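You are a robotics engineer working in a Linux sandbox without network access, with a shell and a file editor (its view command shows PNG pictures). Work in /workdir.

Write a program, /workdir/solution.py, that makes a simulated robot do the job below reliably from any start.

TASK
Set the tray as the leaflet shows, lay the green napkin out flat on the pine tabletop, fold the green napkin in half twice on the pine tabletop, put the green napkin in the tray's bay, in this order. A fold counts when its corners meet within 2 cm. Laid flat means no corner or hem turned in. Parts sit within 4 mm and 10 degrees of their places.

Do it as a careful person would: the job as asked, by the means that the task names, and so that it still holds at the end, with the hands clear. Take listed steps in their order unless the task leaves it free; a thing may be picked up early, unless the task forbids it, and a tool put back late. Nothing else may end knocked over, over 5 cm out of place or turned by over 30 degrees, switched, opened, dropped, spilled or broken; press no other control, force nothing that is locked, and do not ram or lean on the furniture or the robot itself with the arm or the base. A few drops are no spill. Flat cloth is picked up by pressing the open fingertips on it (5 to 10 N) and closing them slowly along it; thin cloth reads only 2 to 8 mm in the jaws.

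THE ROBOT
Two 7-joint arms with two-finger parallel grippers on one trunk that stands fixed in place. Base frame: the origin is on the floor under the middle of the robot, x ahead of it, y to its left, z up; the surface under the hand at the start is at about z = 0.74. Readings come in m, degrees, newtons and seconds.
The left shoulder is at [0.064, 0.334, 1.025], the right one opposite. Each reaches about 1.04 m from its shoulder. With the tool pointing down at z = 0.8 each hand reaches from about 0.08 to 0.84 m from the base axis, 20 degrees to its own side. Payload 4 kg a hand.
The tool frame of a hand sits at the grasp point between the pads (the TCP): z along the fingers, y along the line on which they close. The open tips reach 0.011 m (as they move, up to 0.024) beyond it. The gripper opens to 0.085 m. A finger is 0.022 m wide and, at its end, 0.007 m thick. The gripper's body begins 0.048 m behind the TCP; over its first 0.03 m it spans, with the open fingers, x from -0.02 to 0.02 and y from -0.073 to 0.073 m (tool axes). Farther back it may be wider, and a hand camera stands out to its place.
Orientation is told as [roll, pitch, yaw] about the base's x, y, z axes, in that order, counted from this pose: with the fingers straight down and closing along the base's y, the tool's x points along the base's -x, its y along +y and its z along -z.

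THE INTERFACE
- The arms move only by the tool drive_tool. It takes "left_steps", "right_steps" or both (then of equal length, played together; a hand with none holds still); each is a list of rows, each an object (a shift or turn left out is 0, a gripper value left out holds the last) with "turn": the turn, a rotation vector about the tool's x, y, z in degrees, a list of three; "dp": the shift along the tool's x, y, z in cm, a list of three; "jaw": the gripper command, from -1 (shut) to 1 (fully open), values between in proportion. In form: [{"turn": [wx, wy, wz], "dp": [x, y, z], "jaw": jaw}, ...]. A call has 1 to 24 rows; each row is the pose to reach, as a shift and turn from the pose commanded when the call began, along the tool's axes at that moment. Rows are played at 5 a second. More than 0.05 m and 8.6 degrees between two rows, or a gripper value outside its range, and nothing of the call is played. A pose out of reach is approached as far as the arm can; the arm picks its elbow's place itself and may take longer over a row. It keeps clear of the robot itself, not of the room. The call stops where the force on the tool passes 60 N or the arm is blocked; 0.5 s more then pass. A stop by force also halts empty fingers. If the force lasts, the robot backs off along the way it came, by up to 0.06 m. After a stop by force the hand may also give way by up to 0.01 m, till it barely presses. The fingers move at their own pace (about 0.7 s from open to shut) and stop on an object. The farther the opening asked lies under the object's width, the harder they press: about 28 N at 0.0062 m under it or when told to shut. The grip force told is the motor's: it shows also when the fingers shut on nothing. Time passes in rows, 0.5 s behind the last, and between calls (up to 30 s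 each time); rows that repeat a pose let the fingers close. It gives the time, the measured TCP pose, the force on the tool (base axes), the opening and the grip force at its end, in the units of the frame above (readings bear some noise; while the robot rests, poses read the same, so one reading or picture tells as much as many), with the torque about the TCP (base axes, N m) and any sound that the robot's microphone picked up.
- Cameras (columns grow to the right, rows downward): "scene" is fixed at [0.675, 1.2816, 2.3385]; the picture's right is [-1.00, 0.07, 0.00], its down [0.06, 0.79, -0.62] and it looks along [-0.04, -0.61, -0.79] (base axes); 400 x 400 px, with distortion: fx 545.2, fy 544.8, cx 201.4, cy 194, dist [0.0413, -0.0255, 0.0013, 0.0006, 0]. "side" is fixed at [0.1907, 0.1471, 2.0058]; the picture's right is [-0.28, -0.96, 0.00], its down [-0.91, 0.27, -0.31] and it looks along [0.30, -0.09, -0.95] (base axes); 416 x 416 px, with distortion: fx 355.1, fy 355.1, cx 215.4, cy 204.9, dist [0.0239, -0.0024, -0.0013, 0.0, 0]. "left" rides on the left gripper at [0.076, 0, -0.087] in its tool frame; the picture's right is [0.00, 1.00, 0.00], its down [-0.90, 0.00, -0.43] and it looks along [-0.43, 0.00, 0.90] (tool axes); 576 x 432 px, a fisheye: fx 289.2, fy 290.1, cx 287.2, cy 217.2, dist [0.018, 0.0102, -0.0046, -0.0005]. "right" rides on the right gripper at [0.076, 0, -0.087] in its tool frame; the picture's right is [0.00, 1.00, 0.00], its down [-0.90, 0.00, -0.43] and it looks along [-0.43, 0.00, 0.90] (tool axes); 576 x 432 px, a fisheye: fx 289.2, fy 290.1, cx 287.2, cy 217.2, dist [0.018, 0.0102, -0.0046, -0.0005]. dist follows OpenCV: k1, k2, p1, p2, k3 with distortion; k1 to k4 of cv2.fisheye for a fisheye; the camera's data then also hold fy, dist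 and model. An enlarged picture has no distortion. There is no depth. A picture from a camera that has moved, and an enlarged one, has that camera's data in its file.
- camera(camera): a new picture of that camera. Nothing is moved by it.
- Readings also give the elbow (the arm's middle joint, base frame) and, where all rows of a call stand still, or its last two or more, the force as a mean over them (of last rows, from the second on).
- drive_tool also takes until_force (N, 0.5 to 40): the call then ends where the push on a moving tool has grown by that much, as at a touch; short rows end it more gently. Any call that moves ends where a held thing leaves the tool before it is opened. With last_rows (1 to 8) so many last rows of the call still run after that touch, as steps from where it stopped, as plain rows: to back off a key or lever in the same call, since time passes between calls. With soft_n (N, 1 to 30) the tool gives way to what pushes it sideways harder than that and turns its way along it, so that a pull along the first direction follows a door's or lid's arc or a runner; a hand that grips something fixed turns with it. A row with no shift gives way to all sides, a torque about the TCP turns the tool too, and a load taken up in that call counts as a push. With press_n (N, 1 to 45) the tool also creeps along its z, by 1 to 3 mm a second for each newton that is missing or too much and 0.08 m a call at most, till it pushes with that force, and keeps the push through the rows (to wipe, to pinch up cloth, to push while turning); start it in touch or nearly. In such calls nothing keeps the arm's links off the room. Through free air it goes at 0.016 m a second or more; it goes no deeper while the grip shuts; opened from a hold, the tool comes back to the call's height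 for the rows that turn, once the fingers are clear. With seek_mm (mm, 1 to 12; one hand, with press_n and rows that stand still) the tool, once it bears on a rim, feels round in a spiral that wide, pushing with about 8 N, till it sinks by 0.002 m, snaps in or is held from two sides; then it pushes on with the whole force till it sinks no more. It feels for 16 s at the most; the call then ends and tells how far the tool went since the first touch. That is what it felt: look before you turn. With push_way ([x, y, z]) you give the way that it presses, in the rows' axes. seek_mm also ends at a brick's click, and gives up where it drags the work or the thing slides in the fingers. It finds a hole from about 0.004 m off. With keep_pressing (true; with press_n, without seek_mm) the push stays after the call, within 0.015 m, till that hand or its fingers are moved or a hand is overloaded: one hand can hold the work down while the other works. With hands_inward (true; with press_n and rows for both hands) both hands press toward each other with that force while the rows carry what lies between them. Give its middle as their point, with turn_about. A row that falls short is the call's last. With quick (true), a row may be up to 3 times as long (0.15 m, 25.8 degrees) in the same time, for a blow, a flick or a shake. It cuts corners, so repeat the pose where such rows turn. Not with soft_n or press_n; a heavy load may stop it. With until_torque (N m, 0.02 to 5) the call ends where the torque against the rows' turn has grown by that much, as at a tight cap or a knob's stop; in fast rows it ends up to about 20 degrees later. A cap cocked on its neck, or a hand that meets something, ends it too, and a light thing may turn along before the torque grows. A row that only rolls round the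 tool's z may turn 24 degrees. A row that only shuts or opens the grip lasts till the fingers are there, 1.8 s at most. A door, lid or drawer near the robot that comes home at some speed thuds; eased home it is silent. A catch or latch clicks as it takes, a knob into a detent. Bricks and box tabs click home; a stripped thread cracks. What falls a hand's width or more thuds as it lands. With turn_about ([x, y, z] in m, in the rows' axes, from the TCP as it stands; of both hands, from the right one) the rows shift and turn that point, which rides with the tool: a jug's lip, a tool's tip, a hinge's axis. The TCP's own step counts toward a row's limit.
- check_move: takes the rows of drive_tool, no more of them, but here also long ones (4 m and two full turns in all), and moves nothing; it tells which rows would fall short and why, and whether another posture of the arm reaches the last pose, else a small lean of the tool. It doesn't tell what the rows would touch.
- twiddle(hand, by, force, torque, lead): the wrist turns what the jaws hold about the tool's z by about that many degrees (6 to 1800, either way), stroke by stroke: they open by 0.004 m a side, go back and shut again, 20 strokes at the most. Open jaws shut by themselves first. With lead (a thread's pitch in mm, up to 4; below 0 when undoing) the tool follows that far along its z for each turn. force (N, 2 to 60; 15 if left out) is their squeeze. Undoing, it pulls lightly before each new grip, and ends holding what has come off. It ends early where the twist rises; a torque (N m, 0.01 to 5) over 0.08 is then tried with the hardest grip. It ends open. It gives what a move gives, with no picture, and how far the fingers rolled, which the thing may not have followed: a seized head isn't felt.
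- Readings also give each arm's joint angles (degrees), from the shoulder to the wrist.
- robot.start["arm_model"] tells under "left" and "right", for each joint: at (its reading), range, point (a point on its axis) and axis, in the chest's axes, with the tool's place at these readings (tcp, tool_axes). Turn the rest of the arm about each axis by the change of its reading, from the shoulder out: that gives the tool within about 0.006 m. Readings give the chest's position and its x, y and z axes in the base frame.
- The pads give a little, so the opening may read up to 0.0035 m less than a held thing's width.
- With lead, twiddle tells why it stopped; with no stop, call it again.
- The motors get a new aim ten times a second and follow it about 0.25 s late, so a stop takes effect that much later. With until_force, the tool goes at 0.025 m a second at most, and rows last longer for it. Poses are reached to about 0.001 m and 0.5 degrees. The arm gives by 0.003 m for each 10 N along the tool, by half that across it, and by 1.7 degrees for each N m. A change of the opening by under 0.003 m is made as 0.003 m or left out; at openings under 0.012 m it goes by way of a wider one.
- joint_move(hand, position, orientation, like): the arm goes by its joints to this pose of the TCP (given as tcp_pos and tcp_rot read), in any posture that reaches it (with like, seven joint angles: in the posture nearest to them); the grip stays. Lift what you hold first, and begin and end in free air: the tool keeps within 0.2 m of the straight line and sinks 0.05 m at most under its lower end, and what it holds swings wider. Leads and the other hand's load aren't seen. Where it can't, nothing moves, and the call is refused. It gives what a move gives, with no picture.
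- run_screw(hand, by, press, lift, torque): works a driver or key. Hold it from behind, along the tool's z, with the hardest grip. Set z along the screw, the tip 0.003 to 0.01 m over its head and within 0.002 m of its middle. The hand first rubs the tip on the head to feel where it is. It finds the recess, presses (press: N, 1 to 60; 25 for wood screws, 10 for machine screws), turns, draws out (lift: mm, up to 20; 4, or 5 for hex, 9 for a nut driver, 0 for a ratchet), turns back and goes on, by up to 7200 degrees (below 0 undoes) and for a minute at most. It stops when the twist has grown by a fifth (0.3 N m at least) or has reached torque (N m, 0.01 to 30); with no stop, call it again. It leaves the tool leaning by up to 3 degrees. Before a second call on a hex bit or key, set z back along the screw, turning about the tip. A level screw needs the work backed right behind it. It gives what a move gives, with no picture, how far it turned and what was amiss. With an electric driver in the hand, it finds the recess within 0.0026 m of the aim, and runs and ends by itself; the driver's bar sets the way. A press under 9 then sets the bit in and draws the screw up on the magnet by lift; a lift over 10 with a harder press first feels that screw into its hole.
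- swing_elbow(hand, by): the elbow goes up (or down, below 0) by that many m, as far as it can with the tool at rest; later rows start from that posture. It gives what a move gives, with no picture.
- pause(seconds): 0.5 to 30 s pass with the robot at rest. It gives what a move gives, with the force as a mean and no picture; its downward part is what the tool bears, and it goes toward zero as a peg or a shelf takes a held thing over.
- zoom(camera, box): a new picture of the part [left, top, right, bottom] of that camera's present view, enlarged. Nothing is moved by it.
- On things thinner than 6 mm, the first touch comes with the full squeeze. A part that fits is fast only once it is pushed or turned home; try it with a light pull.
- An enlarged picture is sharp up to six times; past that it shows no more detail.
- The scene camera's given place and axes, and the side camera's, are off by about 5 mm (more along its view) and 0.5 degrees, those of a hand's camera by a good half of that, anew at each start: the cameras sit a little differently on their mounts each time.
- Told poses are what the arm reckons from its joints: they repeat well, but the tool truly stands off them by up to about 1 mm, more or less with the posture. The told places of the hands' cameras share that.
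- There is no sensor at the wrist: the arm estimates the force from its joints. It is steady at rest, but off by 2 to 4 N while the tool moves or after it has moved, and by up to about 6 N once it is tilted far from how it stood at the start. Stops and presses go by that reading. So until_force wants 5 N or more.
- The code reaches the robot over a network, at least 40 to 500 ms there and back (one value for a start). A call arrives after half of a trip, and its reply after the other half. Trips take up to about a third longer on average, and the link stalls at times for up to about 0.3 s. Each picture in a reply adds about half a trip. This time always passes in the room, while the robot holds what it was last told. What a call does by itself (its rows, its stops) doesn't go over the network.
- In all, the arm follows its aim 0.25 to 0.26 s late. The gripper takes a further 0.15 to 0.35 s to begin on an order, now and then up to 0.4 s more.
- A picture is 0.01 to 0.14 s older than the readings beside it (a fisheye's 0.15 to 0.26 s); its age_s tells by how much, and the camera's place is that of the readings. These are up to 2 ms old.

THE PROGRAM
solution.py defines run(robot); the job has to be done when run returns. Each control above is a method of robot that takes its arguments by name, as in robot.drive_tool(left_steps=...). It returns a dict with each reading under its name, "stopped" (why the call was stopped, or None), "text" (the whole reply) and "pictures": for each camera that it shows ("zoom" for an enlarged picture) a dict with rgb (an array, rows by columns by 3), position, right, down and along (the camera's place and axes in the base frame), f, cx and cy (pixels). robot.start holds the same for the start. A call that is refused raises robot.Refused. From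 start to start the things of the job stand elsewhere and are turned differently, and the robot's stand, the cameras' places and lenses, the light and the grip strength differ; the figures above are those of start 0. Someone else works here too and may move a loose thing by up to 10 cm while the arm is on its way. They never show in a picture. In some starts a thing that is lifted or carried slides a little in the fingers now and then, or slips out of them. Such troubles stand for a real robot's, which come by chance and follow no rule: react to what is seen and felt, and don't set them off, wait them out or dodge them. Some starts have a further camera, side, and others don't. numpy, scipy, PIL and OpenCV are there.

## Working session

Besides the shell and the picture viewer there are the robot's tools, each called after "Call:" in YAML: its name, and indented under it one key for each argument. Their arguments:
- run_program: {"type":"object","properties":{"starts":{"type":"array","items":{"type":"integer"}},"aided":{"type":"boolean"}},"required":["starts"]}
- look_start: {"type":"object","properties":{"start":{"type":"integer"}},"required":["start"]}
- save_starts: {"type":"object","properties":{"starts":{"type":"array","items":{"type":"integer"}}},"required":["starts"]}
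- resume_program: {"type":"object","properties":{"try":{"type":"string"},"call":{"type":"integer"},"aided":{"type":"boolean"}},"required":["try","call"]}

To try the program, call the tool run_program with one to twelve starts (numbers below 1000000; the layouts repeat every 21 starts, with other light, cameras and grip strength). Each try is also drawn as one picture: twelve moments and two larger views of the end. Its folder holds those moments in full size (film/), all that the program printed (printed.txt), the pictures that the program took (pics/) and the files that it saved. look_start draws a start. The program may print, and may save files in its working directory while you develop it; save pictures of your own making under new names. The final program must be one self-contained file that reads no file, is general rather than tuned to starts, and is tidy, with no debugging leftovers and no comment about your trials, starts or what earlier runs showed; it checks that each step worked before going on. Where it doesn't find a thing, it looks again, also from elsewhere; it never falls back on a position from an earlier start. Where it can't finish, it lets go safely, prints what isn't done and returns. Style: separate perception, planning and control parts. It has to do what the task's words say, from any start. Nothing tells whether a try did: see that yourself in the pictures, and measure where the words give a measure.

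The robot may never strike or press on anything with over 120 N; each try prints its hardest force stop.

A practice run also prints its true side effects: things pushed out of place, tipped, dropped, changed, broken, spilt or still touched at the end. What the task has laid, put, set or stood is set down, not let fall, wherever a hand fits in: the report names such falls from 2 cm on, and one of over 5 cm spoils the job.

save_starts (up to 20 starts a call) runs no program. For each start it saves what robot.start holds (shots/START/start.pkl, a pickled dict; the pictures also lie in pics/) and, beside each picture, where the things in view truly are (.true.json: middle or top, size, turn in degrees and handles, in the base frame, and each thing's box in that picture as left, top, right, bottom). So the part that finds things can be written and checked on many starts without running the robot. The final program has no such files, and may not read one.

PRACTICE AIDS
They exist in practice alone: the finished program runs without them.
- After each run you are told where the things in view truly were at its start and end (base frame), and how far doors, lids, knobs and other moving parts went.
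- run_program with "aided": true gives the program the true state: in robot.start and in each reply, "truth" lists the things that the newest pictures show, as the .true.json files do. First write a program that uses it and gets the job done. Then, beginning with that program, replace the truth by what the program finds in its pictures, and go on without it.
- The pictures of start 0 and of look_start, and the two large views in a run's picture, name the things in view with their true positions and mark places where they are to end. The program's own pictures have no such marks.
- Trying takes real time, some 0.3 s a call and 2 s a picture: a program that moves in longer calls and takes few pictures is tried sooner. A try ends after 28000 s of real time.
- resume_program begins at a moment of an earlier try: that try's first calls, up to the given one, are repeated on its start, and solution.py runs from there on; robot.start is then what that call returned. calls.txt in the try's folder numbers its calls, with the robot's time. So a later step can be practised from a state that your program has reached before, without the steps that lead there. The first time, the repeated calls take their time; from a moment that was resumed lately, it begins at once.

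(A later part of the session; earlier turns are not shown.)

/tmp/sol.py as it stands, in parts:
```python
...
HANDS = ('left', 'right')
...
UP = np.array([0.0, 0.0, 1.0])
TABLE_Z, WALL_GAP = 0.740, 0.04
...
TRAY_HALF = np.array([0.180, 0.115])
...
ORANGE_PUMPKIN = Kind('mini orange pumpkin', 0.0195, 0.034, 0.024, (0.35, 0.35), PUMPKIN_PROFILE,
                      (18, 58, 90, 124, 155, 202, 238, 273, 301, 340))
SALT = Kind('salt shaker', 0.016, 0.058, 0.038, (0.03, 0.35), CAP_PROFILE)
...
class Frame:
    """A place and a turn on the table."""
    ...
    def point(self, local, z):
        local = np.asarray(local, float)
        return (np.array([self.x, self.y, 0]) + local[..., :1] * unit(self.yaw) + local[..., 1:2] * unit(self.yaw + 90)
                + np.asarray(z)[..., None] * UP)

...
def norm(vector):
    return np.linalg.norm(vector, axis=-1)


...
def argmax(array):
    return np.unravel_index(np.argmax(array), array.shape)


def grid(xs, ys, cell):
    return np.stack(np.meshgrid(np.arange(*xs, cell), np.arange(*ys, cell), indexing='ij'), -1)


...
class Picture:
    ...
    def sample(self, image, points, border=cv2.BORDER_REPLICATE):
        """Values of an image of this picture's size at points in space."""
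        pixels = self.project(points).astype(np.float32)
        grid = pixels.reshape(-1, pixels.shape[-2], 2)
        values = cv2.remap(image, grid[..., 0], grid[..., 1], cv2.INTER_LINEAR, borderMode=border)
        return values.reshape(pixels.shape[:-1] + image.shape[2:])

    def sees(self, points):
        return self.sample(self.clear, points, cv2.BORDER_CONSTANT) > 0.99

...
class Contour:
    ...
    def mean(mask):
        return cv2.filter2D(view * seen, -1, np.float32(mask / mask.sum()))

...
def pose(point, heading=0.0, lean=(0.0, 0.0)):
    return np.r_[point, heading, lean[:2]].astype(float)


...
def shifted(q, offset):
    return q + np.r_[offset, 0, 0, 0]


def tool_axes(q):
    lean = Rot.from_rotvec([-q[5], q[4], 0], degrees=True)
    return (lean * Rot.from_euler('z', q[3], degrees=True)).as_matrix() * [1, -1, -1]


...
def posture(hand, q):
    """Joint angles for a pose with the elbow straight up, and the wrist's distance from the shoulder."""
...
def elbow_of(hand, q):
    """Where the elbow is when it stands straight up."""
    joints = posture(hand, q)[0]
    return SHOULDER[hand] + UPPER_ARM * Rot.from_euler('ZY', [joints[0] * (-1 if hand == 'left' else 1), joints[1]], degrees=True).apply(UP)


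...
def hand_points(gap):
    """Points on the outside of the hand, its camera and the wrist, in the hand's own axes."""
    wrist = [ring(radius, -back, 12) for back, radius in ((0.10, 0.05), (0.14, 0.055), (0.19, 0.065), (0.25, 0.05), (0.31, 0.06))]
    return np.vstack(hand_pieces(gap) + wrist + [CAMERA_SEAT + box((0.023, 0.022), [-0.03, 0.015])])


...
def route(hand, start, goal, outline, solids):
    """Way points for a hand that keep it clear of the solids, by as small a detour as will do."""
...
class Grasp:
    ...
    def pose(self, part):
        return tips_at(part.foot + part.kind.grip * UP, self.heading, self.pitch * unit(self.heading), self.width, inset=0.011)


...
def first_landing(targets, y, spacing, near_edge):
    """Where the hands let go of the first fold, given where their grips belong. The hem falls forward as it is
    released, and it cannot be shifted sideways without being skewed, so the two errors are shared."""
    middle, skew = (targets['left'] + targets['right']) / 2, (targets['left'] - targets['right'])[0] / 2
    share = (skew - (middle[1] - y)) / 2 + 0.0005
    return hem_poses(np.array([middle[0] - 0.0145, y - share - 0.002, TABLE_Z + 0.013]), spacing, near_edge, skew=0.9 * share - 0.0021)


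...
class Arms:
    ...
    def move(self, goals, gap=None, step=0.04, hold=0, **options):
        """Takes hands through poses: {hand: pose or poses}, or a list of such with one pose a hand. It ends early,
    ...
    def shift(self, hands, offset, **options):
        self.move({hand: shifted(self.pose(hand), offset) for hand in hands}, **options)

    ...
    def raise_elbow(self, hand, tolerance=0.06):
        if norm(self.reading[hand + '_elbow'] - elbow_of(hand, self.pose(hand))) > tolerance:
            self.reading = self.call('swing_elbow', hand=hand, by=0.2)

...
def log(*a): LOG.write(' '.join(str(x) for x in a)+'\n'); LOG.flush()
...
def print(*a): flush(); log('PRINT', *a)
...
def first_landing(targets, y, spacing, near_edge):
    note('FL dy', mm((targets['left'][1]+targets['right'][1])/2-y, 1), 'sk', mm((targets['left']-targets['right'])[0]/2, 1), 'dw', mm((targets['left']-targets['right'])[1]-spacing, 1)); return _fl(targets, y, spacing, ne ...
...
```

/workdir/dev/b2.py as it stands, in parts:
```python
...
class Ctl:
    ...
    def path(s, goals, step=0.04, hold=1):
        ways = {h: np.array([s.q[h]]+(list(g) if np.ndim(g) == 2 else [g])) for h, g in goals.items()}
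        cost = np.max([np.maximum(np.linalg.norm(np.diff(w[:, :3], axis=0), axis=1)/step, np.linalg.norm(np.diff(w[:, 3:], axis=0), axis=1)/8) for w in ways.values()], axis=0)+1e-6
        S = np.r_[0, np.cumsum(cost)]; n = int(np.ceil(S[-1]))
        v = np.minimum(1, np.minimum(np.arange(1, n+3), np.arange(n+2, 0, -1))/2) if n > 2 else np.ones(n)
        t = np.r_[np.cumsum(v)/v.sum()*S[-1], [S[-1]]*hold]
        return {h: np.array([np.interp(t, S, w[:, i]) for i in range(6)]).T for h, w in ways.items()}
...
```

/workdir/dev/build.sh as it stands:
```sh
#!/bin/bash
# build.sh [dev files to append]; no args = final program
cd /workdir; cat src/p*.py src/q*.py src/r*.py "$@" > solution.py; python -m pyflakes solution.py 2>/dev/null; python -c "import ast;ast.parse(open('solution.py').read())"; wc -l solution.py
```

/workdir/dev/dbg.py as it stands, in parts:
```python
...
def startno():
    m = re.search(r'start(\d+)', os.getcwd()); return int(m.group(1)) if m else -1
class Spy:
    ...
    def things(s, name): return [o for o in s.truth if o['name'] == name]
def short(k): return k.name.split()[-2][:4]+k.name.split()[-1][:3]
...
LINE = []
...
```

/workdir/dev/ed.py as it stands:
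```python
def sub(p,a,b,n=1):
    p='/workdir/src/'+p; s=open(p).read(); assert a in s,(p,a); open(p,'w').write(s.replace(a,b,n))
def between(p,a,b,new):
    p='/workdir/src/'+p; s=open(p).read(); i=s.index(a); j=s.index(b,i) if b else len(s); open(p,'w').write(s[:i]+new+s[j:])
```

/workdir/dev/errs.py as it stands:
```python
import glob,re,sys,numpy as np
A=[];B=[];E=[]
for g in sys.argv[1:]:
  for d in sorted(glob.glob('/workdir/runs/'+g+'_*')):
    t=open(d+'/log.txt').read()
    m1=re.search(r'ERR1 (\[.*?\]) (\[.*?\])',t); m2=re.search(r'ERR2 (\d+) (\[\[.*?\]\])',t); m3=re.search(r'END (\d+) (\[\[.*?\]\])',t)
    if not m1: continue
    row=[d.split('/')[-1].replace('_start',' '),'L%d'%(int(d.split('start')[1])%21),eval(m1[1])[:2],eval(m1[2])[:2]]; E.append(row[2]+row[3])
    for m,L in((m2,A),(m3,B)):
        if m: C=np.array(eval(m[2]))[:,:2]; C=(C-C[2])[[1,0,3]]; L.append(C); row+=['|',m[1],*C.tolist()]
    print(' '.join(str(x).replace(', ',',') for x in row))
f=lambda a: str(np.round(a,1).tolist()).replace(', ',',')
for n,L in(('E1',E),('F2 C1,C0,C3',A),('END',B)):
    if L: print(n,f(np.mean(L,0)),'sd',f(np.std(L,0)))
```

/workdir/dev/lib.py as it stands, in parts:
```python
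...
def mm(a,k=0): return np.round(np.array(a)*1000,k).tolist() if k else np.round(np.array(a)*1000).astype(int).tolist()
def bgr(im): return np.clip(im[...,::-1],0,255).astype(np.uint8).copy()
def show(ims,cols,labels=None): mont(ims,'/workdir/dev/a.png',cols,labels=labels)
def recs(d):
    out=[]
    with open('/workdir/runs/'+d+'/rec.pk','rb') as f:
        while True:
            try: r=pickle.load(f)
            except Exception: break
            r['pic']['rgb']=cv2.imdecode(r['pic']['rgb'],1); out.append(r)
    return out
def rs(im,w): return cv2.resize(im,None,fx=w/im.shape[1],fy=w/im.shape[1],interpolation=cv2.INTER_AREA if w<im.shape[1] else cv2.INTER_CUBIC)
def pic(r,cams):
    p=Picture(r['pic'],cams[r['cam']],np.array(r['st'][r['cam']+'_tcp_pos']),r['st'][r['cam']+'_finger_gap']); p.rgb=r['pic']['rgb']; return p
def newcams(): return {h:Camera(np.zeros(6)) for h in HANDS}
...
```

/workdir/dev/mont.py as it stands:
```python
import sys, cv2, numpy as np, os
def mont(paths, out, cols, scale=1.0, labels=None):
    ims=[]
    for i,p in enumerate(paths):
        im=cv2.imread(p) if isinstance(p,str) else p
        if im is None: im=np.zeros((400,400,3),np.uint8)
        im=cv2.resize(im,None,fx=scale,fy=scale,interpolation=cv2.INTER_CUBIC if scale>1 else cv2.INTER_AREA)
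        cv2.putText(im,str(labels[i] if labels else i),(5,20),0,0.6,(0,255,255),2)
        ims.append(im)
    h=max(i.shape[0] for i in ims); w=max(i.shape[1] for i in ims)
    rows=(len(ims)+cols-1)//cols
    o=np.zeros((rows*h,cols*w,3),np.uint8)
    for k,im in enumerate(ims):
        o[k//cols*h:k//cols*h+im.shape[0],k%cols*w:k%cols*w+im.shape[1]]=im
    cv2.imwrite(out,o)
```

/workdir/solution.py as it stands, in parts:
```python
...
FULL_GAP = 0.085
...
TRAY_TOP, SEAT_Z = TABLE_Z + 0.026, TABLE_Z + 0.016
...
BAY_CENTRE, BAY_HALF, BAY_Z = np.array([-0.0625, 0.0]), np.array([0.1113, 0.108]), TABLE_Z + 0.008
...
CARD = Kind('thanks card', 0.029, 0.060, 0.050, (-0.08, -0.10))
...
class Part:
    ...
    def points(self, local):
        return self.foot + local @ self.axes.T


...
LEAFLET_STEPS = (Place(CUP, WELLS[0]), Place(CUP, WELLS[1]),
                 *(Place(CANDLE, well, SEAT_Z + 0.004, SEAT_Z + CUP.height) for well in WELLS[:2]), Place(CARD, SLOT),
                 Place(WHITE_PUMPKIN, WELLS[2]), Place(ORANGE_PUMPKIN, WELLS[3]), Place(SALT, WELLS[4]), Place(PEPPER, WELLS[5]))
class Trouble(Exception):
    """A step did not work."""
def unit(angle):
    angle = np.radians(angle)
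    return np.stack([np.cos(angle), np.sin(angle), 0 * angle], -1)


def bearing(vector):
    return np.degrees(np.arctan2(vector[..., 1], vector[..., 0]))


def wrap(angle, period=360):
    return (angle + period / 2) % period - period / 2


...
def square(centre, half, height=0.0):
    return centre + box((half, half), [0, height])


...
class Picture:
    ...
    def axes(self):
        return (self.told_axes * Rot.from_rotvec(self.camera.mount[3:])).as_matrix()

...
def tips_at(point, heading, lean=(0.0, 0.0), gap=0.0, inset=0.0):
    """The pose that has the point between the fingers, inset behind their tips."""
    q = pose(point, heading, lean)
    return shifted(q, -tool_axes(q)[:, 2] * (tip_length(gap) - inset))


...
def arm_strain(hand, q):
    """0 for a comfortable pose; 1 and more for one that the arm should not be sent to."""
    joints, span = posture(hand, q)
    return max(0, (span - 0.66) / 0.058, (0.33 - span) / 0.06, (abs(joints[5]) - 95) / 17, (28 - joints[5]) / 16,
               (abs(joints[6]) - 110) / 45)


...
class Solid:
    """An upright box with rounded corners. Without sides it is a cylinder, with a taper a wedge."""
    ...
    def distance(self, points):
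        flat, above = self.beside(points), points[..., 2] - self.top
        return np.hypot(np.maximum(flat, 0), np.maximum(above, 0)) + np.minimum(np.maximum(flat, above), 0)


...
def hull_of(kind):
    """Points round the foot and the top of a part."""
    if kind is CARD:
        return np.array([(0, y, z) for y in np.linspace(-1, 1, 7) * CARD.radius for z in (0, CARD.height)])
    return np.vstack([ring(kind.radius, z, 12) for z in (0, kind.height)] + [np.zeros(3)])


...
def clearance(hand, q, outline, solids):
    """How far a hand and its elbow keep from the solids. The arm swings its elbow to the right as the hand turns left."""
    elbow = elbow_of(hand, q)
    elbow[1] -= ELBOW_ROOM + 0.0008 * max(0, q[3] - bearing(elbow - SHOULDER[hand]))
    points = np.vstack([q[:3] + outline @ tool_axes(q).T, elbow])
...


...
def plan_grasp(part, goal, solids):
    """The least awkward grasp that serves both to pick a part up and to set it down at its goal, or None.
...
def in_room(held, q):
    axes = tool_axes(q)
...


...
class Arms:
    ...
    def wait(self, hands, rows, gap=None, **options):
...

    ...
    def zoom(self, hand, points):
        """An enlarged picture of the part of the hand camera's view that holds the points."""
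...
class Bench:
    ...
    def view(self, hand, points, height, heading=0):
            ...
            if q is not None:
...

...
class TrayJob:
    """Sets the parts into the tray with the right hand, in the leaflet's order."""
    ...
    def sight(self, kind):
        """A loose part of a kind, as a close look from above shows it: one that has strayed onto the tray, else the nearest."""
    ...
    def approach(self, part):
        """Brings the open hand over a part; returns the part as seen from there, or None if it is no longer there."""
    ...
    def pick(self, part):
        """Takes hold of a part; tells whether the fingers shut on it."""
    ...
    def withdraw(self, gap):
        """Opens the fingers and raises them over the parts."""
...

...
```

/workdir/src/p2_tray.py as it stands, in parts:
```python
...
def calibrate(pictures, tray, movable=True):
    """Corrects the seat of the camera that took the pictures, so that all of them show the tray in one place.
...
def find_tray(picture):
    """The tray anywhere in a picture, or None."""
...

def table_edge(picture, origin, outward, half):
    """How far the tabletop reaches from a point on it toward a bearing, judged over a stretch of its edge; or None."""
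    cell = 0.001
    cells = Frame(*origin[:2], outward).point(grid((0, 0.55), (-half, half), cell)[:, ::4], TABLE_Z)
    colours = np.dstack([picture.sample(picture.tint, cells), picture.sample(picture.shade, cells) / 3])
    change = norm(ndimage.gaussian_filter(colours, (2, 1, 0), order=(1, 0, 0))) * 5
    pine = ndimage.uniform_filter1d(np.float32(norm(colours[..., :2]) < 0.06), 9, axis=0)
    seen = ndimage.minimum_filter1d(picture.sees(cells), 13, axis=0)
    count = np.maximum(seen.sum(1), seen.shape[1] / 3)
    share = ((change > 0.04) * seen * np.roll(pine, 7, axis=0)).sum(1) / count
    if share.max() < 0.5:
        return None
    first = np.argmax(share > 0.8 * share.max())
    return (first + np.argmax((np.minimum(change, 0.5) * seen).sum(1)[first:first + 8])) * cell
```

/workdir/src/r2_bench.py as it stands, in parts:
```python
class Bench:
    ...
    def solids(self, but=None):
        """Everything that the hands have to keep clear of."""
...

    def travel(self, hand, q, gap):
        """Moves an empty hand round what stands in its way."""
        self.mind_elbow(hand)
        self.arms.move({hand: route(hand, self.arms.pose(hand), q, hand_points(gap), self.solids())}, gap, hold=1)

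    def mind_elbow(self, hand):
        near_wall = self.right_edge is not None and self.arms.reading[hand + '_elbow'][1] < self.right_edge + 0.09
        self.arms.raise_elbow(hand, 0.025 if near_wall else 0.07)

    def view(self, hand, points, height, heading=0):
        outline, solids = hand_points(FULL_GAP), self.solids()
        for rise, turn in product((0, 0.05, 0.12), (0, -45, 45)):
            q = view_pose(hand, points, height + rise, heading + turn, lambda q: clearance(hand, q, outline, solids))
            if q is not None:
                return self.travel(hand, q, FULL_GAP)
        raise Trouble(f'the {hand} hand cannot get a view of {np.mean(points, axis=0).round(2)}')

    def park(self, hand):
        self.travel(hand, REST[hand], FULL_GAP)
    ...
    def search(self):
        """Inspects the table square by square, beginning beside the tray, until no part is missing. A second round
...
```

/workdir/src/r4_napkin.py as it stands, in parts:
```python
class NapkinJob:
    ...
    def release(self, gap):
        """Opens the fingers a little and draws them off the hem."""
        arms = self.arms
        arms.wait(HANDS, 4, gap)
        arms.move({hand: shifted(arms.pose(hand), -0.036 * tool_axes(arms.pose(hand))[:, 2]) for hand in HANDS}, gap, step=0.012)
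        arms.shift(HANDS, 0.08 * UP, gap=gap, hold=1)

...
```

View /workdir/dev/a.png

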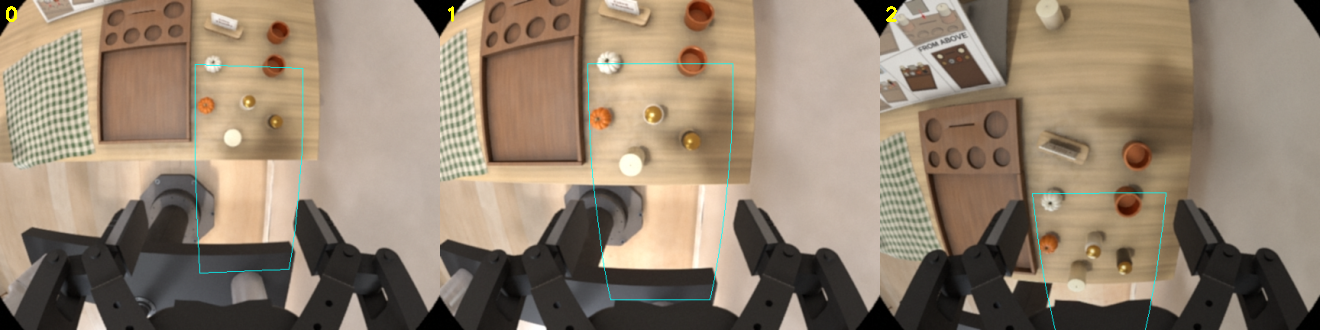

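```bash
cd /workdir/dev; python - <<'E'
from ed import *
between('p2_tray.py','def table_edge',None,'''def table_edge(pictures, origin, outward, half):
    """How far the tabletop reaches from a point on it toward a bearing; or None. That is to the first line at which
    the pine ends in all pictures that show it, for lines on the floor show in different places."""
    cell = 0.001
    cells = Frame(*origin[:2], outward).point(grid((0, 0.55), (-half, half), cell)[:, ::4], TABLE_Z)
    shares, views, sharpness = [], 0, 0
    for picture in pictures:
        colours = np.dstack([picture.sample(picture.tint, cells), picture.sample(picture.shade, cells) / 3])
        change = norm(ndimage.gaussian_filter(colours, (2, 1, 0), order=(1, 0, 0))) * 5
        pine = ndimage.uniform_filter1d(np.float32(norm(colours[..., :2]) < 0.07), 9, axis=0)
        seen = ndimage.minimum_filter1d(picture.sees(cells), 25, axis=0)
        ends = ndimage.maximum_filter1d((change > 0.04) * np.roll(pine, 7, axis=0), 7, axis=0)
        in_view = seen.mean(1) > 0.3
        shares.append(np.where(in_view, (ends * seen).sum(1) / (seen.sum(1) + 1), 1))
        views, sharpness = views + in_view, sharpness + (np.minimum(change, 0.5) * seen).sum(1)
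    share = np.min(shares, axis=0) * (views > 1)
    if share.max() < 0.4:
        return None
    first = np.argmax(share > 0.75 * share.max())
    return (first + np.argmax(sharpness[first:first + 14])) * cell
''')
between('r2_bench.py',"        reaches = [[reach",None,'''        near, right = table_edge(pictures, origin, 180, 0.13), table_edge(pictures, origin, -90, 0.2)
        return near and right and (origin[0] - near, origin[1] - right)
''')
E
cat > t32.py <<'E'
from lib import *
import lib,re
src=open('/workdir/src/p2_tray.py').read(); exec(src[src.index('def table_edge'):].replace("    return (first +","    return round(share.max(),2),round(np.r_[0,share[:max(first-12,0)]].max(),2),int(first +").replace(" * cell\n","\n"))
for d in sum([sorted(glob.glob('/workdir/runs/'+g)) for g in sys.argv[1].split(',')],[]):
    d=os.path.basename(d); R=[r for r in recs(d) if r['tag']=='cal' and r['cam']=='right']; C=newcams(); ps=[pic(r,C) for r in R]; t=find_tray(ps[0]); row=[]
    for k in (0,1):
        b=t.point((0,-TRAY_HALF[1]-.14),TABLE_Z); row+=[table_edge(ps[:-2],b,o,h) for o,h in((180,.13),(-90,.2))]
        if not k: t,s=calibrate(ps,t)
    print(d[1:3],d[9:],str(row).replace(' ',''))
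E
python t32.py '035_*,034_*'
```

```text
35 231 [(0.95,0.18,224),(0.99,0.13,175),(0.95,0.19,226),(0.99,0.13,175)]
35 232 [(0.67,0.35,224),(0.98,0.1,173),(0.67,0.35,225),(0.98,0.1,175)]
35 233 [(0.98,0.23,228),(0.94,0.15,177),(0.98,0.24,226),(0.94,0.16,175)]
35 234 [(0.67,0.26,224),(0.51,0.31,175),(0.67,0.27,226),(0.52,0.3,175)]
35 237 [(0.98,0.27,227),(0.99,0.23,178),(0.98,0.26,225),(0.99,0.23,175)]
35 238 [(0.84,0.23,223),(0.98,0.19,173),(0.84,0.26,226),(0.98,0.2,176)]
35 240 [(0.98,0.23,229),(0.96,0.14,178),(0.98,0.23,226),(0.96,0.13,175)]
35 241 [(0.91,0.22,223),(0.9,0.14,173),(0.91,0.23,227),(0.9,0.14,175)]
35 242 [(0.85,0.23,224),(0.99,0.22,173),(0.83,0.23,224),(0.99,0.22,174)]
35 243 [(0.96,0.27,224),(0.94,0.14,175),(0.95,0.29,226),(0.94,0.13,175)]
35 245 [(0.98,0.19,221),(0.85,0.2,171),(0.98,0.19,225),(0.84,0.21,174)]
35 251 [(0.98,0.21,228),(0.98,0.16,177),(0.98,0.21,226),(0.98,0.16,175)]
34 213 [(0.98,0.29,221),(0.98,0.32,172),(0.98,0.28,226),(0.98,0.32,175)]
34 214 [(0.98,0.16,230),(0.98,0.17,177),(0.98,0.17,226),(0.98,0.18,173)]
34 215 [(0.98,0.15,223),(0.96,0.15,173),(0.98,0.14,226),(0.95,0.15,175)]
34 217 [(0.98,0.24,225),(0.98,0.19,174),(0.98,0.26,226),(0.98,0.2,175)]
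34 218 [(0.42,0.16,134),(0.97,0.18,175),(0.41,0.15,135),(0.97,0.19,175)]
34 223 [(0.75,0.26,223),(0.98,0.17,173),(0.73,0.27,225),(0.98,0.18,175)]
34 225 [(0.98,0.29,225),(0.98,0.17,174),(0.98,0.3,226),(0.98,0.17,176)]
34 226 [(0.98,0.2,224),(0.98,0.15,173),(0.98,0.2,226),(0.98,0.15,175)]
34 227 [(0.98,0.21,225),(0.98,0.11,173),(0.98,0.21,226),(0.98,0.12,175)]
34 228 [(0.91,0.25,232),(0.86,0.16,180),(0.91,0.26,226),(0.87,0.15,176)]
34 229 [(0.98,0.23,226),(0.98,0.14,175),(0.98,0.23,228),(0.98,0.15,176)]
34 230 [(0.79,0.22,222),(0.98,0.12,172),(0.79,0.24,226),(0.99,0.11,174)]
```

```bash
cd /workdir/dev; cat > t33.py <<'E'
from lib import *
ims=[]
for d in sys.argv[1:]:
    R=[r for r in recs(d) if r['tag']=='cal' and r['cam']=='right']; C=newcams(); ps=[pic(r,C) for r in R]; t=find_tray(ps[0]); b=t.point((0,-TRAY_HALF[1]-.14),TABLE_Z)
    for p in ps[:3]:
        g=Frame(*b[:2],180).point(grid((0,.33),(-.13,.2),.0015),TABLE_Z)
        ims+=[bgr(p.sample(np.float32(p.rgb),g)*(.5+.5*p.sees(g))[...,None]),np.repeat(np.uint8(np.clip(norm(p.sample(p.tint,g))/.14,0,1)*255)[...,None],3,-1)]
show(ims,6)
E
python t33.py 034_start218 035_start234 035_start232
```

```text
(no output)
```

View /workdir/dev/a.png

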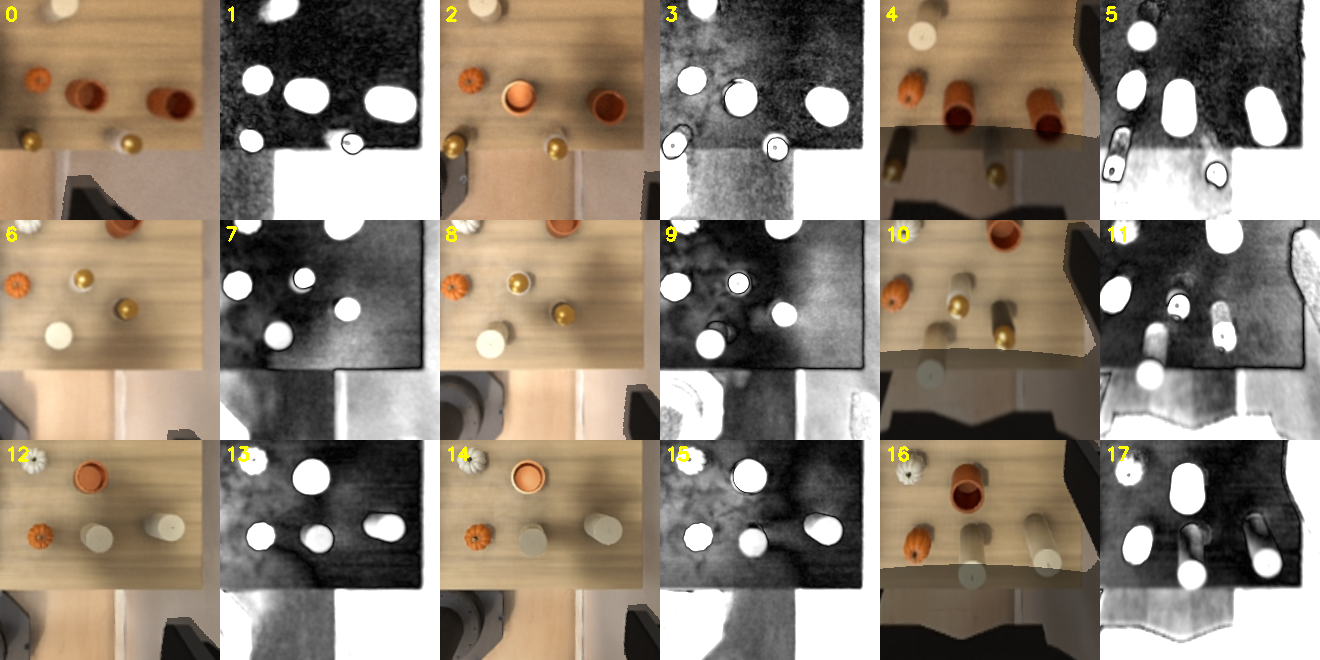

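```bash
cd /workdir/dev; cat > t32.py <<'E'
from lib import *
def edge(pictures, origin, outward, half, thr, pin):
    cell = 0.001
    cells = Frame(*origin[:2], outward).point(grid((0, 0.55), (-half, half), cell)[:, ::4], TABLE_Z)
    shares, views, sharpness = [], 0, 0
    for picture in pictures:
        colours = np.dstack([picture.sample(picture.tint, cells), picture.sample(picture.shade, cells) / 3])
        change = norm(ndimage.gaussian_filter(colours, (2, 3, 0), order=(1, 0, 0))) * 5
        pine = ndimage.uniform_filter1d(np.float32(norm(colours[..., :2]) < pin), 9, axis=0)
        seen = ndimage.minimum_filter1d(picture.sees(cells), 25, axis=0)
        ends = ndimage.maximum_filter1d((change > thr) * np.roll(pine, 7, axis=0), 5, axis=0)
        in_view = seen.mean(1) > 0.3
        shares.append(np.where(in_view, (ends * seen).sum(1) / (seen.sum(1) + 1), 1))
        views, sharpness = views + in_view, sharpness + (np.minimum(change, 0.5) * seen).sum(1)
    share = np.min(shares, axis=0) * (views > 1); k=225 if outward==180 else 175
    return [round(100*x) for x in (share[:k-14].max(),share[k-8:k+8].max(),share[k+14:].max())]
D=[]
for d in sum([sorted(glob.glob('/workdir/runs/'+g)) for g in sys.argv[1].split(',')],[]):
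    d=os.path.basename(d); R=[r for r in recs(d) if r['tag']=='cal' and r['cam']=='right']; C=newcams(); ps=[pic(r,C) for r in R]; t=find_tray(ps[0]); D.append((ps[:-2],t.point((0,-TRAY_HALF[1]-.14),TABLE_Z)))
for thr in (.02,.025,.03,.04):
    for pin in (.1,.14,.2):
        A=np.array([[edge(ps,b,o,h,thr,pin) for o,h in((180,.13),(-90,.2))] for ps,b in D])
        print(thr,pin,'before',np.sort(A[...,0].ravel())[-3:],'edge',np.sort(A[...,1].ravel())[:4],'after',np.sort(A[...,2].ravel())[-3:])
E
python t32.py '035_*,034_*,033_start21[46],033_start22[24]'
```

```text
0.02 0.1 before [64 65 74] edge [74 86 88 89] after [58 59 66]
0.02 0.14 before [66 67 74] edge [78 89 90 90] after [67 70 70]
0.02 0.2 before [68 71 74] edge [82 93 97 97] after [80 92 98]
0.025 0.1 before [53 54 56] edge [70 86 88 89] after [58 59 65]
0.025 0.14 before [55 55 58] edge [74 89 90 90] after [67 68 70]
0.025 0.2 before [55 58 59] edge [76 92 95 97] after [79 92 98]
0.03 0.1 before [47 47 47] edge [67 83 86 88] after [58 59 65]
0.03 0.14 before [48 48 48] edge [70 83 89 90] after [67 68 70]
0.03 0.2 before [49 49 49] edge [72 83 92 92] after [79 92 98]
0.04 0.1 before [41 41 42] edge [38 71 73 77] after [58 59 64]
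0.04 0.14 before [42 42 43] edge [41 71 73 77] after [67 67 70]
0.04 0.2 before [43 44 44] edge [43 71 73 77] after [79 92 98]
```

```bash
cd /workdir/dev; python - <<'E'
from ed import *
sub('p2_tray.py',"(2, 1, 0), order","(2, 3, 0), order")
sub('p2_tray.py',"[..., :2]) < 0.07), 9","[..., :2]) < 0.12), 9")
sub('p2_tray.py',"(change > 0.04) * np.roll(pine, 7, axis=0), 7,","(change > 0.03) * np.roll(pine, 7, axis=0), 5,")
sub('p2_tray.py','''    if share.max() < 0.4:
        return None
    first = np.argmax(share > 0.75 * share.max())''','''    if share.max() <= 0.56:
        return None
    first = np.argmax(share > max(0.56, 0.72 * share.max()))''')
E
python - <<'E'
from lib import *
out=[]
for d in sorted(glob.glob('/workdir/runs/03[45]_*')):
    d=os.path.basename(d); R=[r for r in recs(d) if r['tag']=='cal' and r['cam']=='right']; C=newcams(); ps=[pic(r,C) for r in R]; t=find_tray(ps[0]); t,s=calibrate(ps,t)
    b=t.point((0,-TRAY_HALF[1]-.14),TABLE_Z); out+=[mm([table_edge(ps[:-2],b,o,h) for o,h in((180,.13),(-90,.2))])]
print(out)
E
cd ..; tail -12 runs/035_start233/calls.txt | head -3; grep -n "stop" runs/035_start233/log.txt | cut -c1-260; python - <<'E'
import sys; sys.path.insert(0,'/workdir/dev')
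from lib import *
for e,y in((.42,.395),(.42,.35),(.42,.30),(.37,.30),(.32,.35),(.27,.35)):
    t={'left':np.array([e+.25,y+.156,TABLE_Z]),'right':np.array([e+.25,y-.156,TABLE_Z])}
    L=first_landing(t,y,.318,e); row=[]
    for h,q in L.items():
        q2=shifted(q,-.036*tool_axes(q)[:,2]); row+=[h,mm([posture(h,x)[1] for x in(q,q2,shifted(q2,.08*UP))])]
    print(e,y,*row)
E
```

```text
[[226, 175], [226, 173], [225, 175], [226, 175], [225, 175], [225, 175], [226, 176], [226, 175], [226, 175], [226, 176], [228, 176], [226, 174], [226, 175], [225, 175], [226, 175], [225, 175], [225, 175], [226, 176], [226, 175], [227, 175], [224, 174], [226, 175], [225, 174], [226, 175]]
245 455.5 s camera
246 457.4 s drive_tool
247 459.2 s drive_tool
10:  stop 165 pre saltsha stopped in row 10 (right hand): the arm was blocked (upper arm on some [-17.  14. -12.  90.   3.  76.   4.] [-24.  33. -32. 102.   4.  34.  47.] [0.154, 0.364, 1.4342] [0.2648, -0.4289, 1.379] [0.4596, 0.3799, 1.0504] [0.5665, -0.269,
0.42 0.395 left [723, 736, 743] right [697, 687, 694]
0.42 0.35 left [698, 710, 717] right [675, 665, 673]
0.42 0.3 left [673, 684, 691] right [652, 644, 652]
0.37 0.3 left [629, 641, 649] right [607, 598, 607]
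0.32 0.35 left [616, 630, 638] right [589, 578, 586]
0.27 0.35 left [577, 592, 600] right [548, 536, 545]
```

```bash
cd /workdir; grep -A1 "stop 165" runs/035_start233/log.txt | cut -c1-420; sed -n 158,170p runs/035_start233/calls.txt | tr '\n' ';'; for d in runs/03[345]_*; do echo -n "$(( ${d##*start} % 21 )):$(python3 - <<E
import re
t=open('$d/log.txt').read(); ty=int(re.search(r'tray \[\d+, (-?\d+)',t)[1]); print(round(1000*float(re.search(r'elbow y (\S+)',t)[1]))-ty+470)
E
) "; done
```

```text
  stop 165 pre saltsha stopped in row 10 (right hand): the arm was blocked (upper arm on some [-17.  14. -12.  90.   3.  76.   4.] [-24.  33. -32. 102.   4.  34.  47.] [0.154, 0.364, 1.4342] [0.2648, -0.4289, 1.379] [0.4596, 0.3799, 1.0504] [0.5665, -0.269, 0.8905]
saltsha k44 look 1.0 [-1, 0, 0] E69 g50/-20/-10 pre 1.0 [0, -2] gap 0.0316  h24/41/50 T [-0.2, -1.0] 0.1 aim [-0.4, 0.2] -0.0 1.0 [-2, -1, 0] z0.2 T [0.4, 1.3] 0.1 seen 1.0 [0, 1] 0 set [-1, 0, 0] OK t333 n181
158 292.4 s drive_tool;159 293.8 s drive_tool;160 295.6 s drive_tool;161 296.8 s drive_tool;162 296.9 s zoom;163 299.8 s drive_tool;164 299.9 s zoom;165 304.4 s drive_tool;166 305.6 s swing_elbow;167 306.8 s drive_tool;168 306.9 s zoom;169 308.6 s drive_tool;170 312.2 s drive_tool;4:55 5:80 6:136 12:161 13:114 14:103 15:148 16:109 17:139 18:108 19:113 20:237 3:84 4:135 5:78 7:122 8:179 13:163 15:132 16:105 17:136 18:63 19:123 20:121 0:169 1:91 2:49 3:116 6:111 7:66 9:171 10:65 11:121 12:138 14:165 20:252 
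```

```bash
cd /workdir/dev; python - <<'E'
from ed import *
between('r2_bench.py',"    def travel","    def view",'''    def travel(self, hand, q, gap):
        """Moves an empty hand round what stands in its way. The elbow swings aside as the hand turns, so near the
        wall it goes in short stages."""
        for goal in route(hand, self.arms.pose(hand), q, hand_points(gap), self.solids()):
            start = self.arms.pose(hand)
            roll = abs(posture(hand, goal)[0] - posture(hand, start)[0])[6]
            stages = 1 + int(roll / 20) * self.near_wall(elbow_of(hand, goal), 0.15)
            for share in np.linspace(0, 1, stages + 1)[1:]:
                self.mind_elbow(hand)
                self.arms.move({hand: start + share * (goal - start)}, gap, hold=1)

    def near_wall(self, point, margin):
        return self.right_edge is not None and point[1] < self.right_edge + margin

    def mind_elbow(self, hand):
        self.arms.raise_elbow(hand, 0.02 if self.near_wall(self.arms.reading[hand + '_elbow'], 0.11) else 0.07)

''')
sub('r4_napkin.py',"arms.shift(HANDS, 0.08 * UP, gap=gap, hold=1)","arms.shift(HANDS, [-0.02, 0, 0.08], gap=gap, hold=1)")
E
python - <<'E'
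from lib import *
ims=[];lab=[]
for d,sel in(('035_start231',range(37,46)),('035_start237',range(42,56))):
    R=recs(d)
    for k in sel:
        r=R[k]
        if r['tag'][:3] in('los','loo','pre') or k in(45,): ims.append(rs(bgr(r['pic']['rgb']),260)); lab.append('%s %d %s'%(d[9:],k,r['tag']))
print([o for o in R[54]['truth'] if o['name'] in(SALT.name,ORANGE_PUMPKIN.name)])
show(ims[:15],5,lab)
E
grep -h "^oranpum" ../runs/035_start23[17]/log.txt | cut -c1-420
```

```text
[{'name': 'salt shaker', 'centre': [0.677, -0.355, 0.756], 'size': [0.032, 0.032, 0.058], 'yaw': -51.0, 'tilt': 90, 'foot_top_z': [0.736, 0.776]}, {'name': 'mini orange pumpkin', 'centre': [0.678, -0.2, 0.776], 'size': [0.038, 0.039, 0.043], 'yaw': -31.0, 'tilt': 66, 'foot_top_z': [0.749, 0.803]}]
oranpum k35 look 0.84 [-1, 1, 0, 0] g-30/0/-8 pre 0.95 [0, 1] gap 0.0367  h24/37/50 LOST at [0, -172, 25] gap 0.0 [([24, -170, 19], 82)] T [-0.3, 0.6] -0.1 seen 0.36 [-1, 1] -7 set [56, 143, 21, 165, 'tilt', 79] FAIL t311 n149
oranpum k40 look 0.59 [0, 5, 5, 148, 'tilt', 79] g-60/0/16 pre 0.81 [-1, 2] gap 0.04  h40/49/50 T [0.2, -0.0] -0.2 aim [0.9, -0.9] -0.0 0.62 [-3, 7, 3, 164, 'tilt', 78] z-0.8 T [-0.0, -0.1] 0.1 seen 0.61 [-1, 1] -1 set [-2, 7, 5, 146, 'tilt', 79] OK t348 n167
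oranpum k40 look 0.84 [-1, 0, 0, 0] g-30/0/-7 pre 0.95 [0, 0] gap 0.0367  h24/38/50 LOST at [58, -67, 49] gap 0.0 [([-18, -23, 29], 65)] T [-0.2, 0.1] -0.2 seen 0.39 [-1, 1] -67 set [95, 2, 15, -112, 'tilt', 66] FAIL t348 n167
oranpum k45 look 0.64 [-5, -3, 7, -60, 'tilt', 66] g10/0/-52 pre 0.83 [1, 0] gap 0.0393  h32/45/50 T [-0.5, 0.1] -0.0 aim [0.5, 0.1] -0.0 0.74 [-4, 3, 7, -58, 'tilt', 66] z-0.0 T [0.3, -0.0] 0.1 seen 0.56 [-2, -1] -1 set [-3, 3, 7, -59, 'tilt', 66] OK t382 n185
```

View /workdir/dev/a.png

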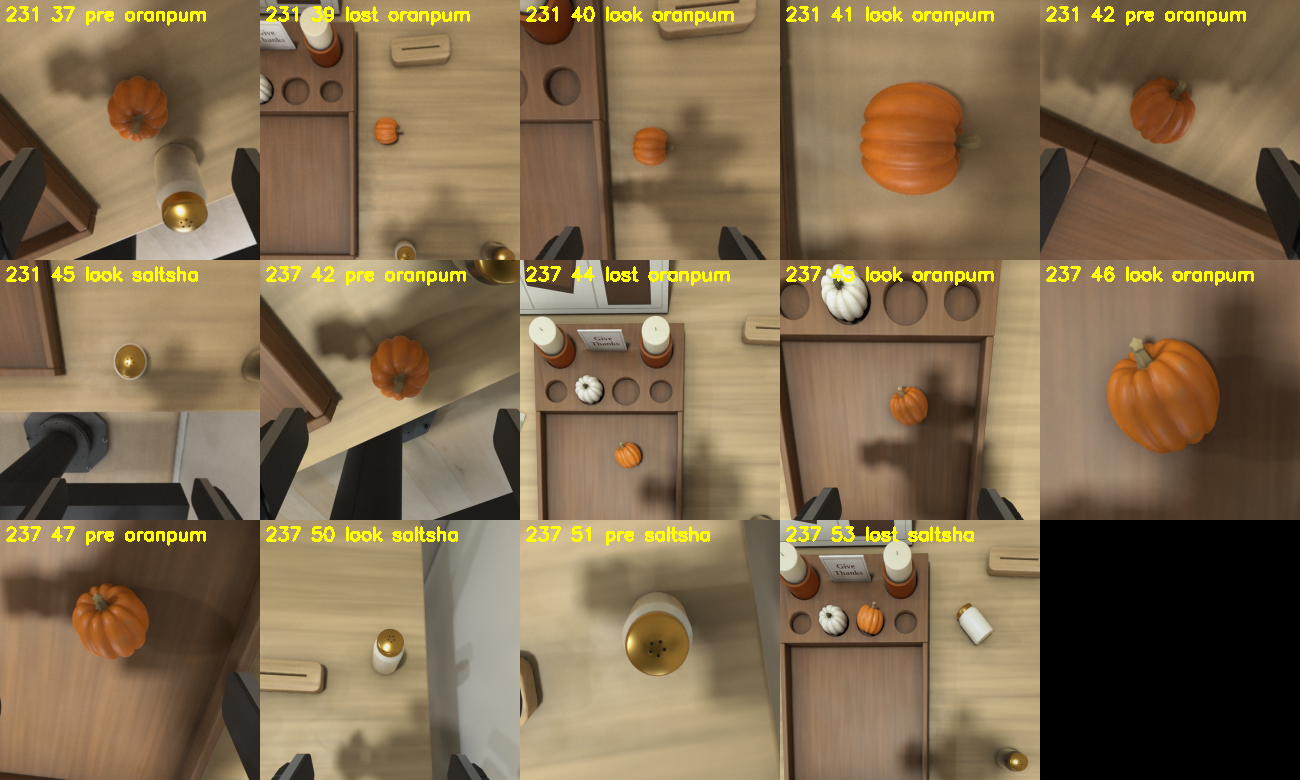

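```bash
cd /workdir
for d in runs/03[0-5]_*; do grep -E "LOST|FAIL" $d/log.txt | grep -v "MOVED\|MISS" | sed -E 's/ k[0-9]+.* gap ([0-9.]+) +(h[0-9/]+)?/ gap \1 \2/' | cut -c1-200 | sed "s|^|${d#runs/} |"; done; python - <<'E'
import glob,re
n=0;s=0
for d in sorted(glob.glob('/workdir/runs/03[3-5]_*')):
    t=open(d+'/log.txt').read(); z=[float(v) for v in re.findall(r' z(-?[\d.]+)',t)]; a=re.findall(r'aim \[[^]]*\] \S+ \S+ \[-?\d+, -?\d+, (-?\d+)',t)
    sl=[int(v) for v in a if abs(int(v))>2]
    if sl or 'LOST' in t: print(d[-12:],sl,t.count('LOST'))
E
```

```text
031_start213 E38 coppcup gap 0.0448 FAIL t85 n38
033_start223 oranpum gap 0.0369 T [-0.6, -0.2] -0.2 aim [0.3, -0.3] 0.0 0.87 [-1, 1, 0, 0] z0.0 T [0.4, -0.0] -0.0 seen 0.83 [-2, -1] -71 set [-1, 1, 0, 1] FAIL t288 n163
033_start225 E109 E55 coppcup gap 0.0299 LOST at [-150, -295, 106] [([347, -331, -720], 0), ([33, -241, 20], 0)] FAIL t87 n41
033_start225 coppcup gap 0.0455 LOST at [112, -2, 105] [([347, -331, -720], 0), ([92, -66, 46], 0)] FAIL t112 n55
033_start229 E107 E57 coppcup gap 0.046 LOST at [46, -188, 105] [([248, -157, 20], 0), ([26, -244, 20], 0)] FAIL t86 n41
033_start229 coppcup gap 0.0444 LOST at [137, 74, 49] [([140, 73, 36], 0), ([26, -244, 20], 0)] FAIL t117 n56
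034_start218 E25 coppcup gap 0.0446 [([-139, -244, 20], 0), ([-153, -368, 20], 0)] T [-0.8, -0.7] 0.2 seen 0.12 [3, -1] 0 set [276, 318, 16] FAIL t109 n51
034_start225 thancar gap 0.058 h40/46/51 T [-0.9, 0.2] 0.2 aim [-0.3, -0.0] -0.1 1.0 [-3, 0, 0, 0] z-0.9 T [0.8, 0.2] 0.0 seen 0.22 [0, 5] -1 set [-4, 0, 0, 0, 'tilt', 5] FAIL t235 n124
034_start225 thancar gap 0.058 [([134, -2, 54], 25)] T [1.3, 0.1] -0.0 seen 0.31 [-2, 2] 0 set [-8, 3, -10, 0, 'tilt', 90] thancar k47 E46 E25 search22 oranp8,salts9,pepps10,whitp9 TROUBLE no thanks card was found
035_start231 oranpum gap 0.0 [([24, -170, 19], 82)] T [-0.3, 0.6] -0.1 seen 0.36 [-1, 1] -7 set [56, 143, 21, 165, 'tilt', 79] FAIL t311 n149
035_start237 oranpum gap 0.0 [([-18, -23, 29], 65)] T [-0.2, 0.1] -0.2 seen 0.39 [-1, 1] -67 set [95, 2, 15, -112, 'tilt', 66] FAIL t348 n167
035_start237 saltsha gap 0.0 [([68, -167, 16], 90)] T [0.1, 0.2] 0.1 seen 0.31 [0, 1] 0 set [-2, 266, 20, 'tilt', 90] FAIL t418 n203
033_start216 [3] 0
033_start225 [] 2
033_start226 [10] 0
033_start229 [39, -30, -30] 2
034_start214 [14] 0
034_start218 [8] 1
034_start225 [] 1
034_start226 [10] 0
034_start229 [3] 0
035_start231 [3, 3, 5] 1
035_start232 [3] 0
035_start237 [7] 2
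```

```bash
cd /workdir; cat > dev/topple.py <<'E'

# ---- makes toppled parts and takes pictures of them ----
def _topple(s):
    b, a = s.bench, s.arms; rng = np.random.default_rng(startno()); b.search(); b.missing = lambda: set(); lying = []
    order = [LEAFLET_STEPS[k] for k in rng.permutation(9)]
    for n, s.place in enumerate(order):
      try:
        k = s.place.kind; part = s.sight(k)
        s.grasp = plan_grasp(part, part, b.solids(but=part)+lying)
        if s.grasp is None or (k is CARD and s.grasp.width < .01): continue
        part = s.approach(part)
        if part is None or not s.pick(part): s.withdraw(FULL_GAP); continue
        a.shift(['right'], .11*UP)
        for _ in range(3000):
            where = rng.choice(['table', 'bay', 'block'], p=[.6, .25, .15])
            loc = {'table': [rng.uniform(-.1, .25), rng.uniform(-.33, -.16)], 'bay': BAY_CENTRE+rng.uniform(-.06, .06, 2), 'block': [rng.uniform(.07, .14), rng.uniform(-.07, .07)]}[where]
            z = {'table': TABLE_Z, 'bay': BAY_Z, 'block': TRAY_TOP}[where]; h = rng.uniform(-140, 170); tilt = rng.uniform(55, 65)*rng.choice([-1, 1])*(1.3 if k.grooves else 1)
            if not -70 < s.grasp.pitch+tilt < 50: continue
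            q = pose(b.tray.point(loc, z), h, (s.grasp.pitch+tilt)*unit(h)); p = in_room(s.held, q); hull = p.points(hull_of(k)); q[2] += z+.008-hull[:, 2].min(); hull = in_room(s.held, q).points(hull_of(k))
            others = b.solids()[5:]+lying
            if max(arm_strain('right', shifted(q, r*UP)) for r in (0, .1)) < .8 and clearance('right', q, hand_points(s.grasp.open_gap), b.solids()+lying) > .012 and min(o.distance(hull).min() for o in others) > .025: break
        else: raise Trouble('no spot')
        a.move({'right': [np.r_[(a.pose('right')[:2]+q[:2])/2, .9, a.pose('right')[3:]], np.r_[q[:2], .9, q[3:]], q]}, step=.03, hold=1)
        axis = in_room(s.held, q).axes[:, 2]; a.wait(['right'], 4, s.grasp.open_gap); a.shift(['right'], .1*UP, gap=s.grasp.open_gap)
        SPY.tag = 'find'; b.view('right', square(np.r_[q[:2], TABLE_Z], .155, .06), .37); a.zoom('right', square(np.r_[q[:2], TABLE_Z], .155, .06))
        o = min(SPY.things(k.name), key=lambda o: norm(np.array(o['centre'][:2])-q[:2])); c = np.array(o['centre'])
        log(n, short(k), where, 'k%d' % SPY.k, 'az', round(bearing(axis)), mm(c-np.r_[q[:2], TABLE_Z]), o['tilt'])
        if c[2] < .73: continue
        lying.append(Solid(Frame(*c[:2], 0), (0, 0), .034, c[2]+.025))
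        SPY.tag = 'close '+short(k); pts = square(np.r_[c[:2], TABLE_Z], .095, .06); b.view('right', pts, .2); a.zoom('right', square(np.r_[c[:2], TABLE_Z], .06, .05))
        for flip in (0, 180):
            h = wrap(bearing(axis)+flip-15)+15; q = tips_at(c, h, 22*unit(h), FULL_GAP, -.055)
            if arm_strain('right', q) < 1 and clearance('right', q, hand_points(FULL_GAP), b.solids()) > .01:
                SPY.tag = 'end%d %s' % (flip, short(k)); b.travel('right', shifted(q, .04*UP), FULL_GAP); a.move({'right': q}, hold=1); a.zoom('right', square(c-.02*UP, .045, .04)); a.shift(['right'], .04*UP)
      except Trouble as e: log('trouble', e); a.wait(['right'], 3, FULL_GAP); a.shift(['right'], .05*UP)
      LINE.clear()
    raise Trouble('done')
TrayJob.run = _topple
E
dev/build.sh dev/dbg.py dev/topple.py; python -c "import ast;ast.parse(open('solution.py').read())"
```

```text
1887 solution.py
```

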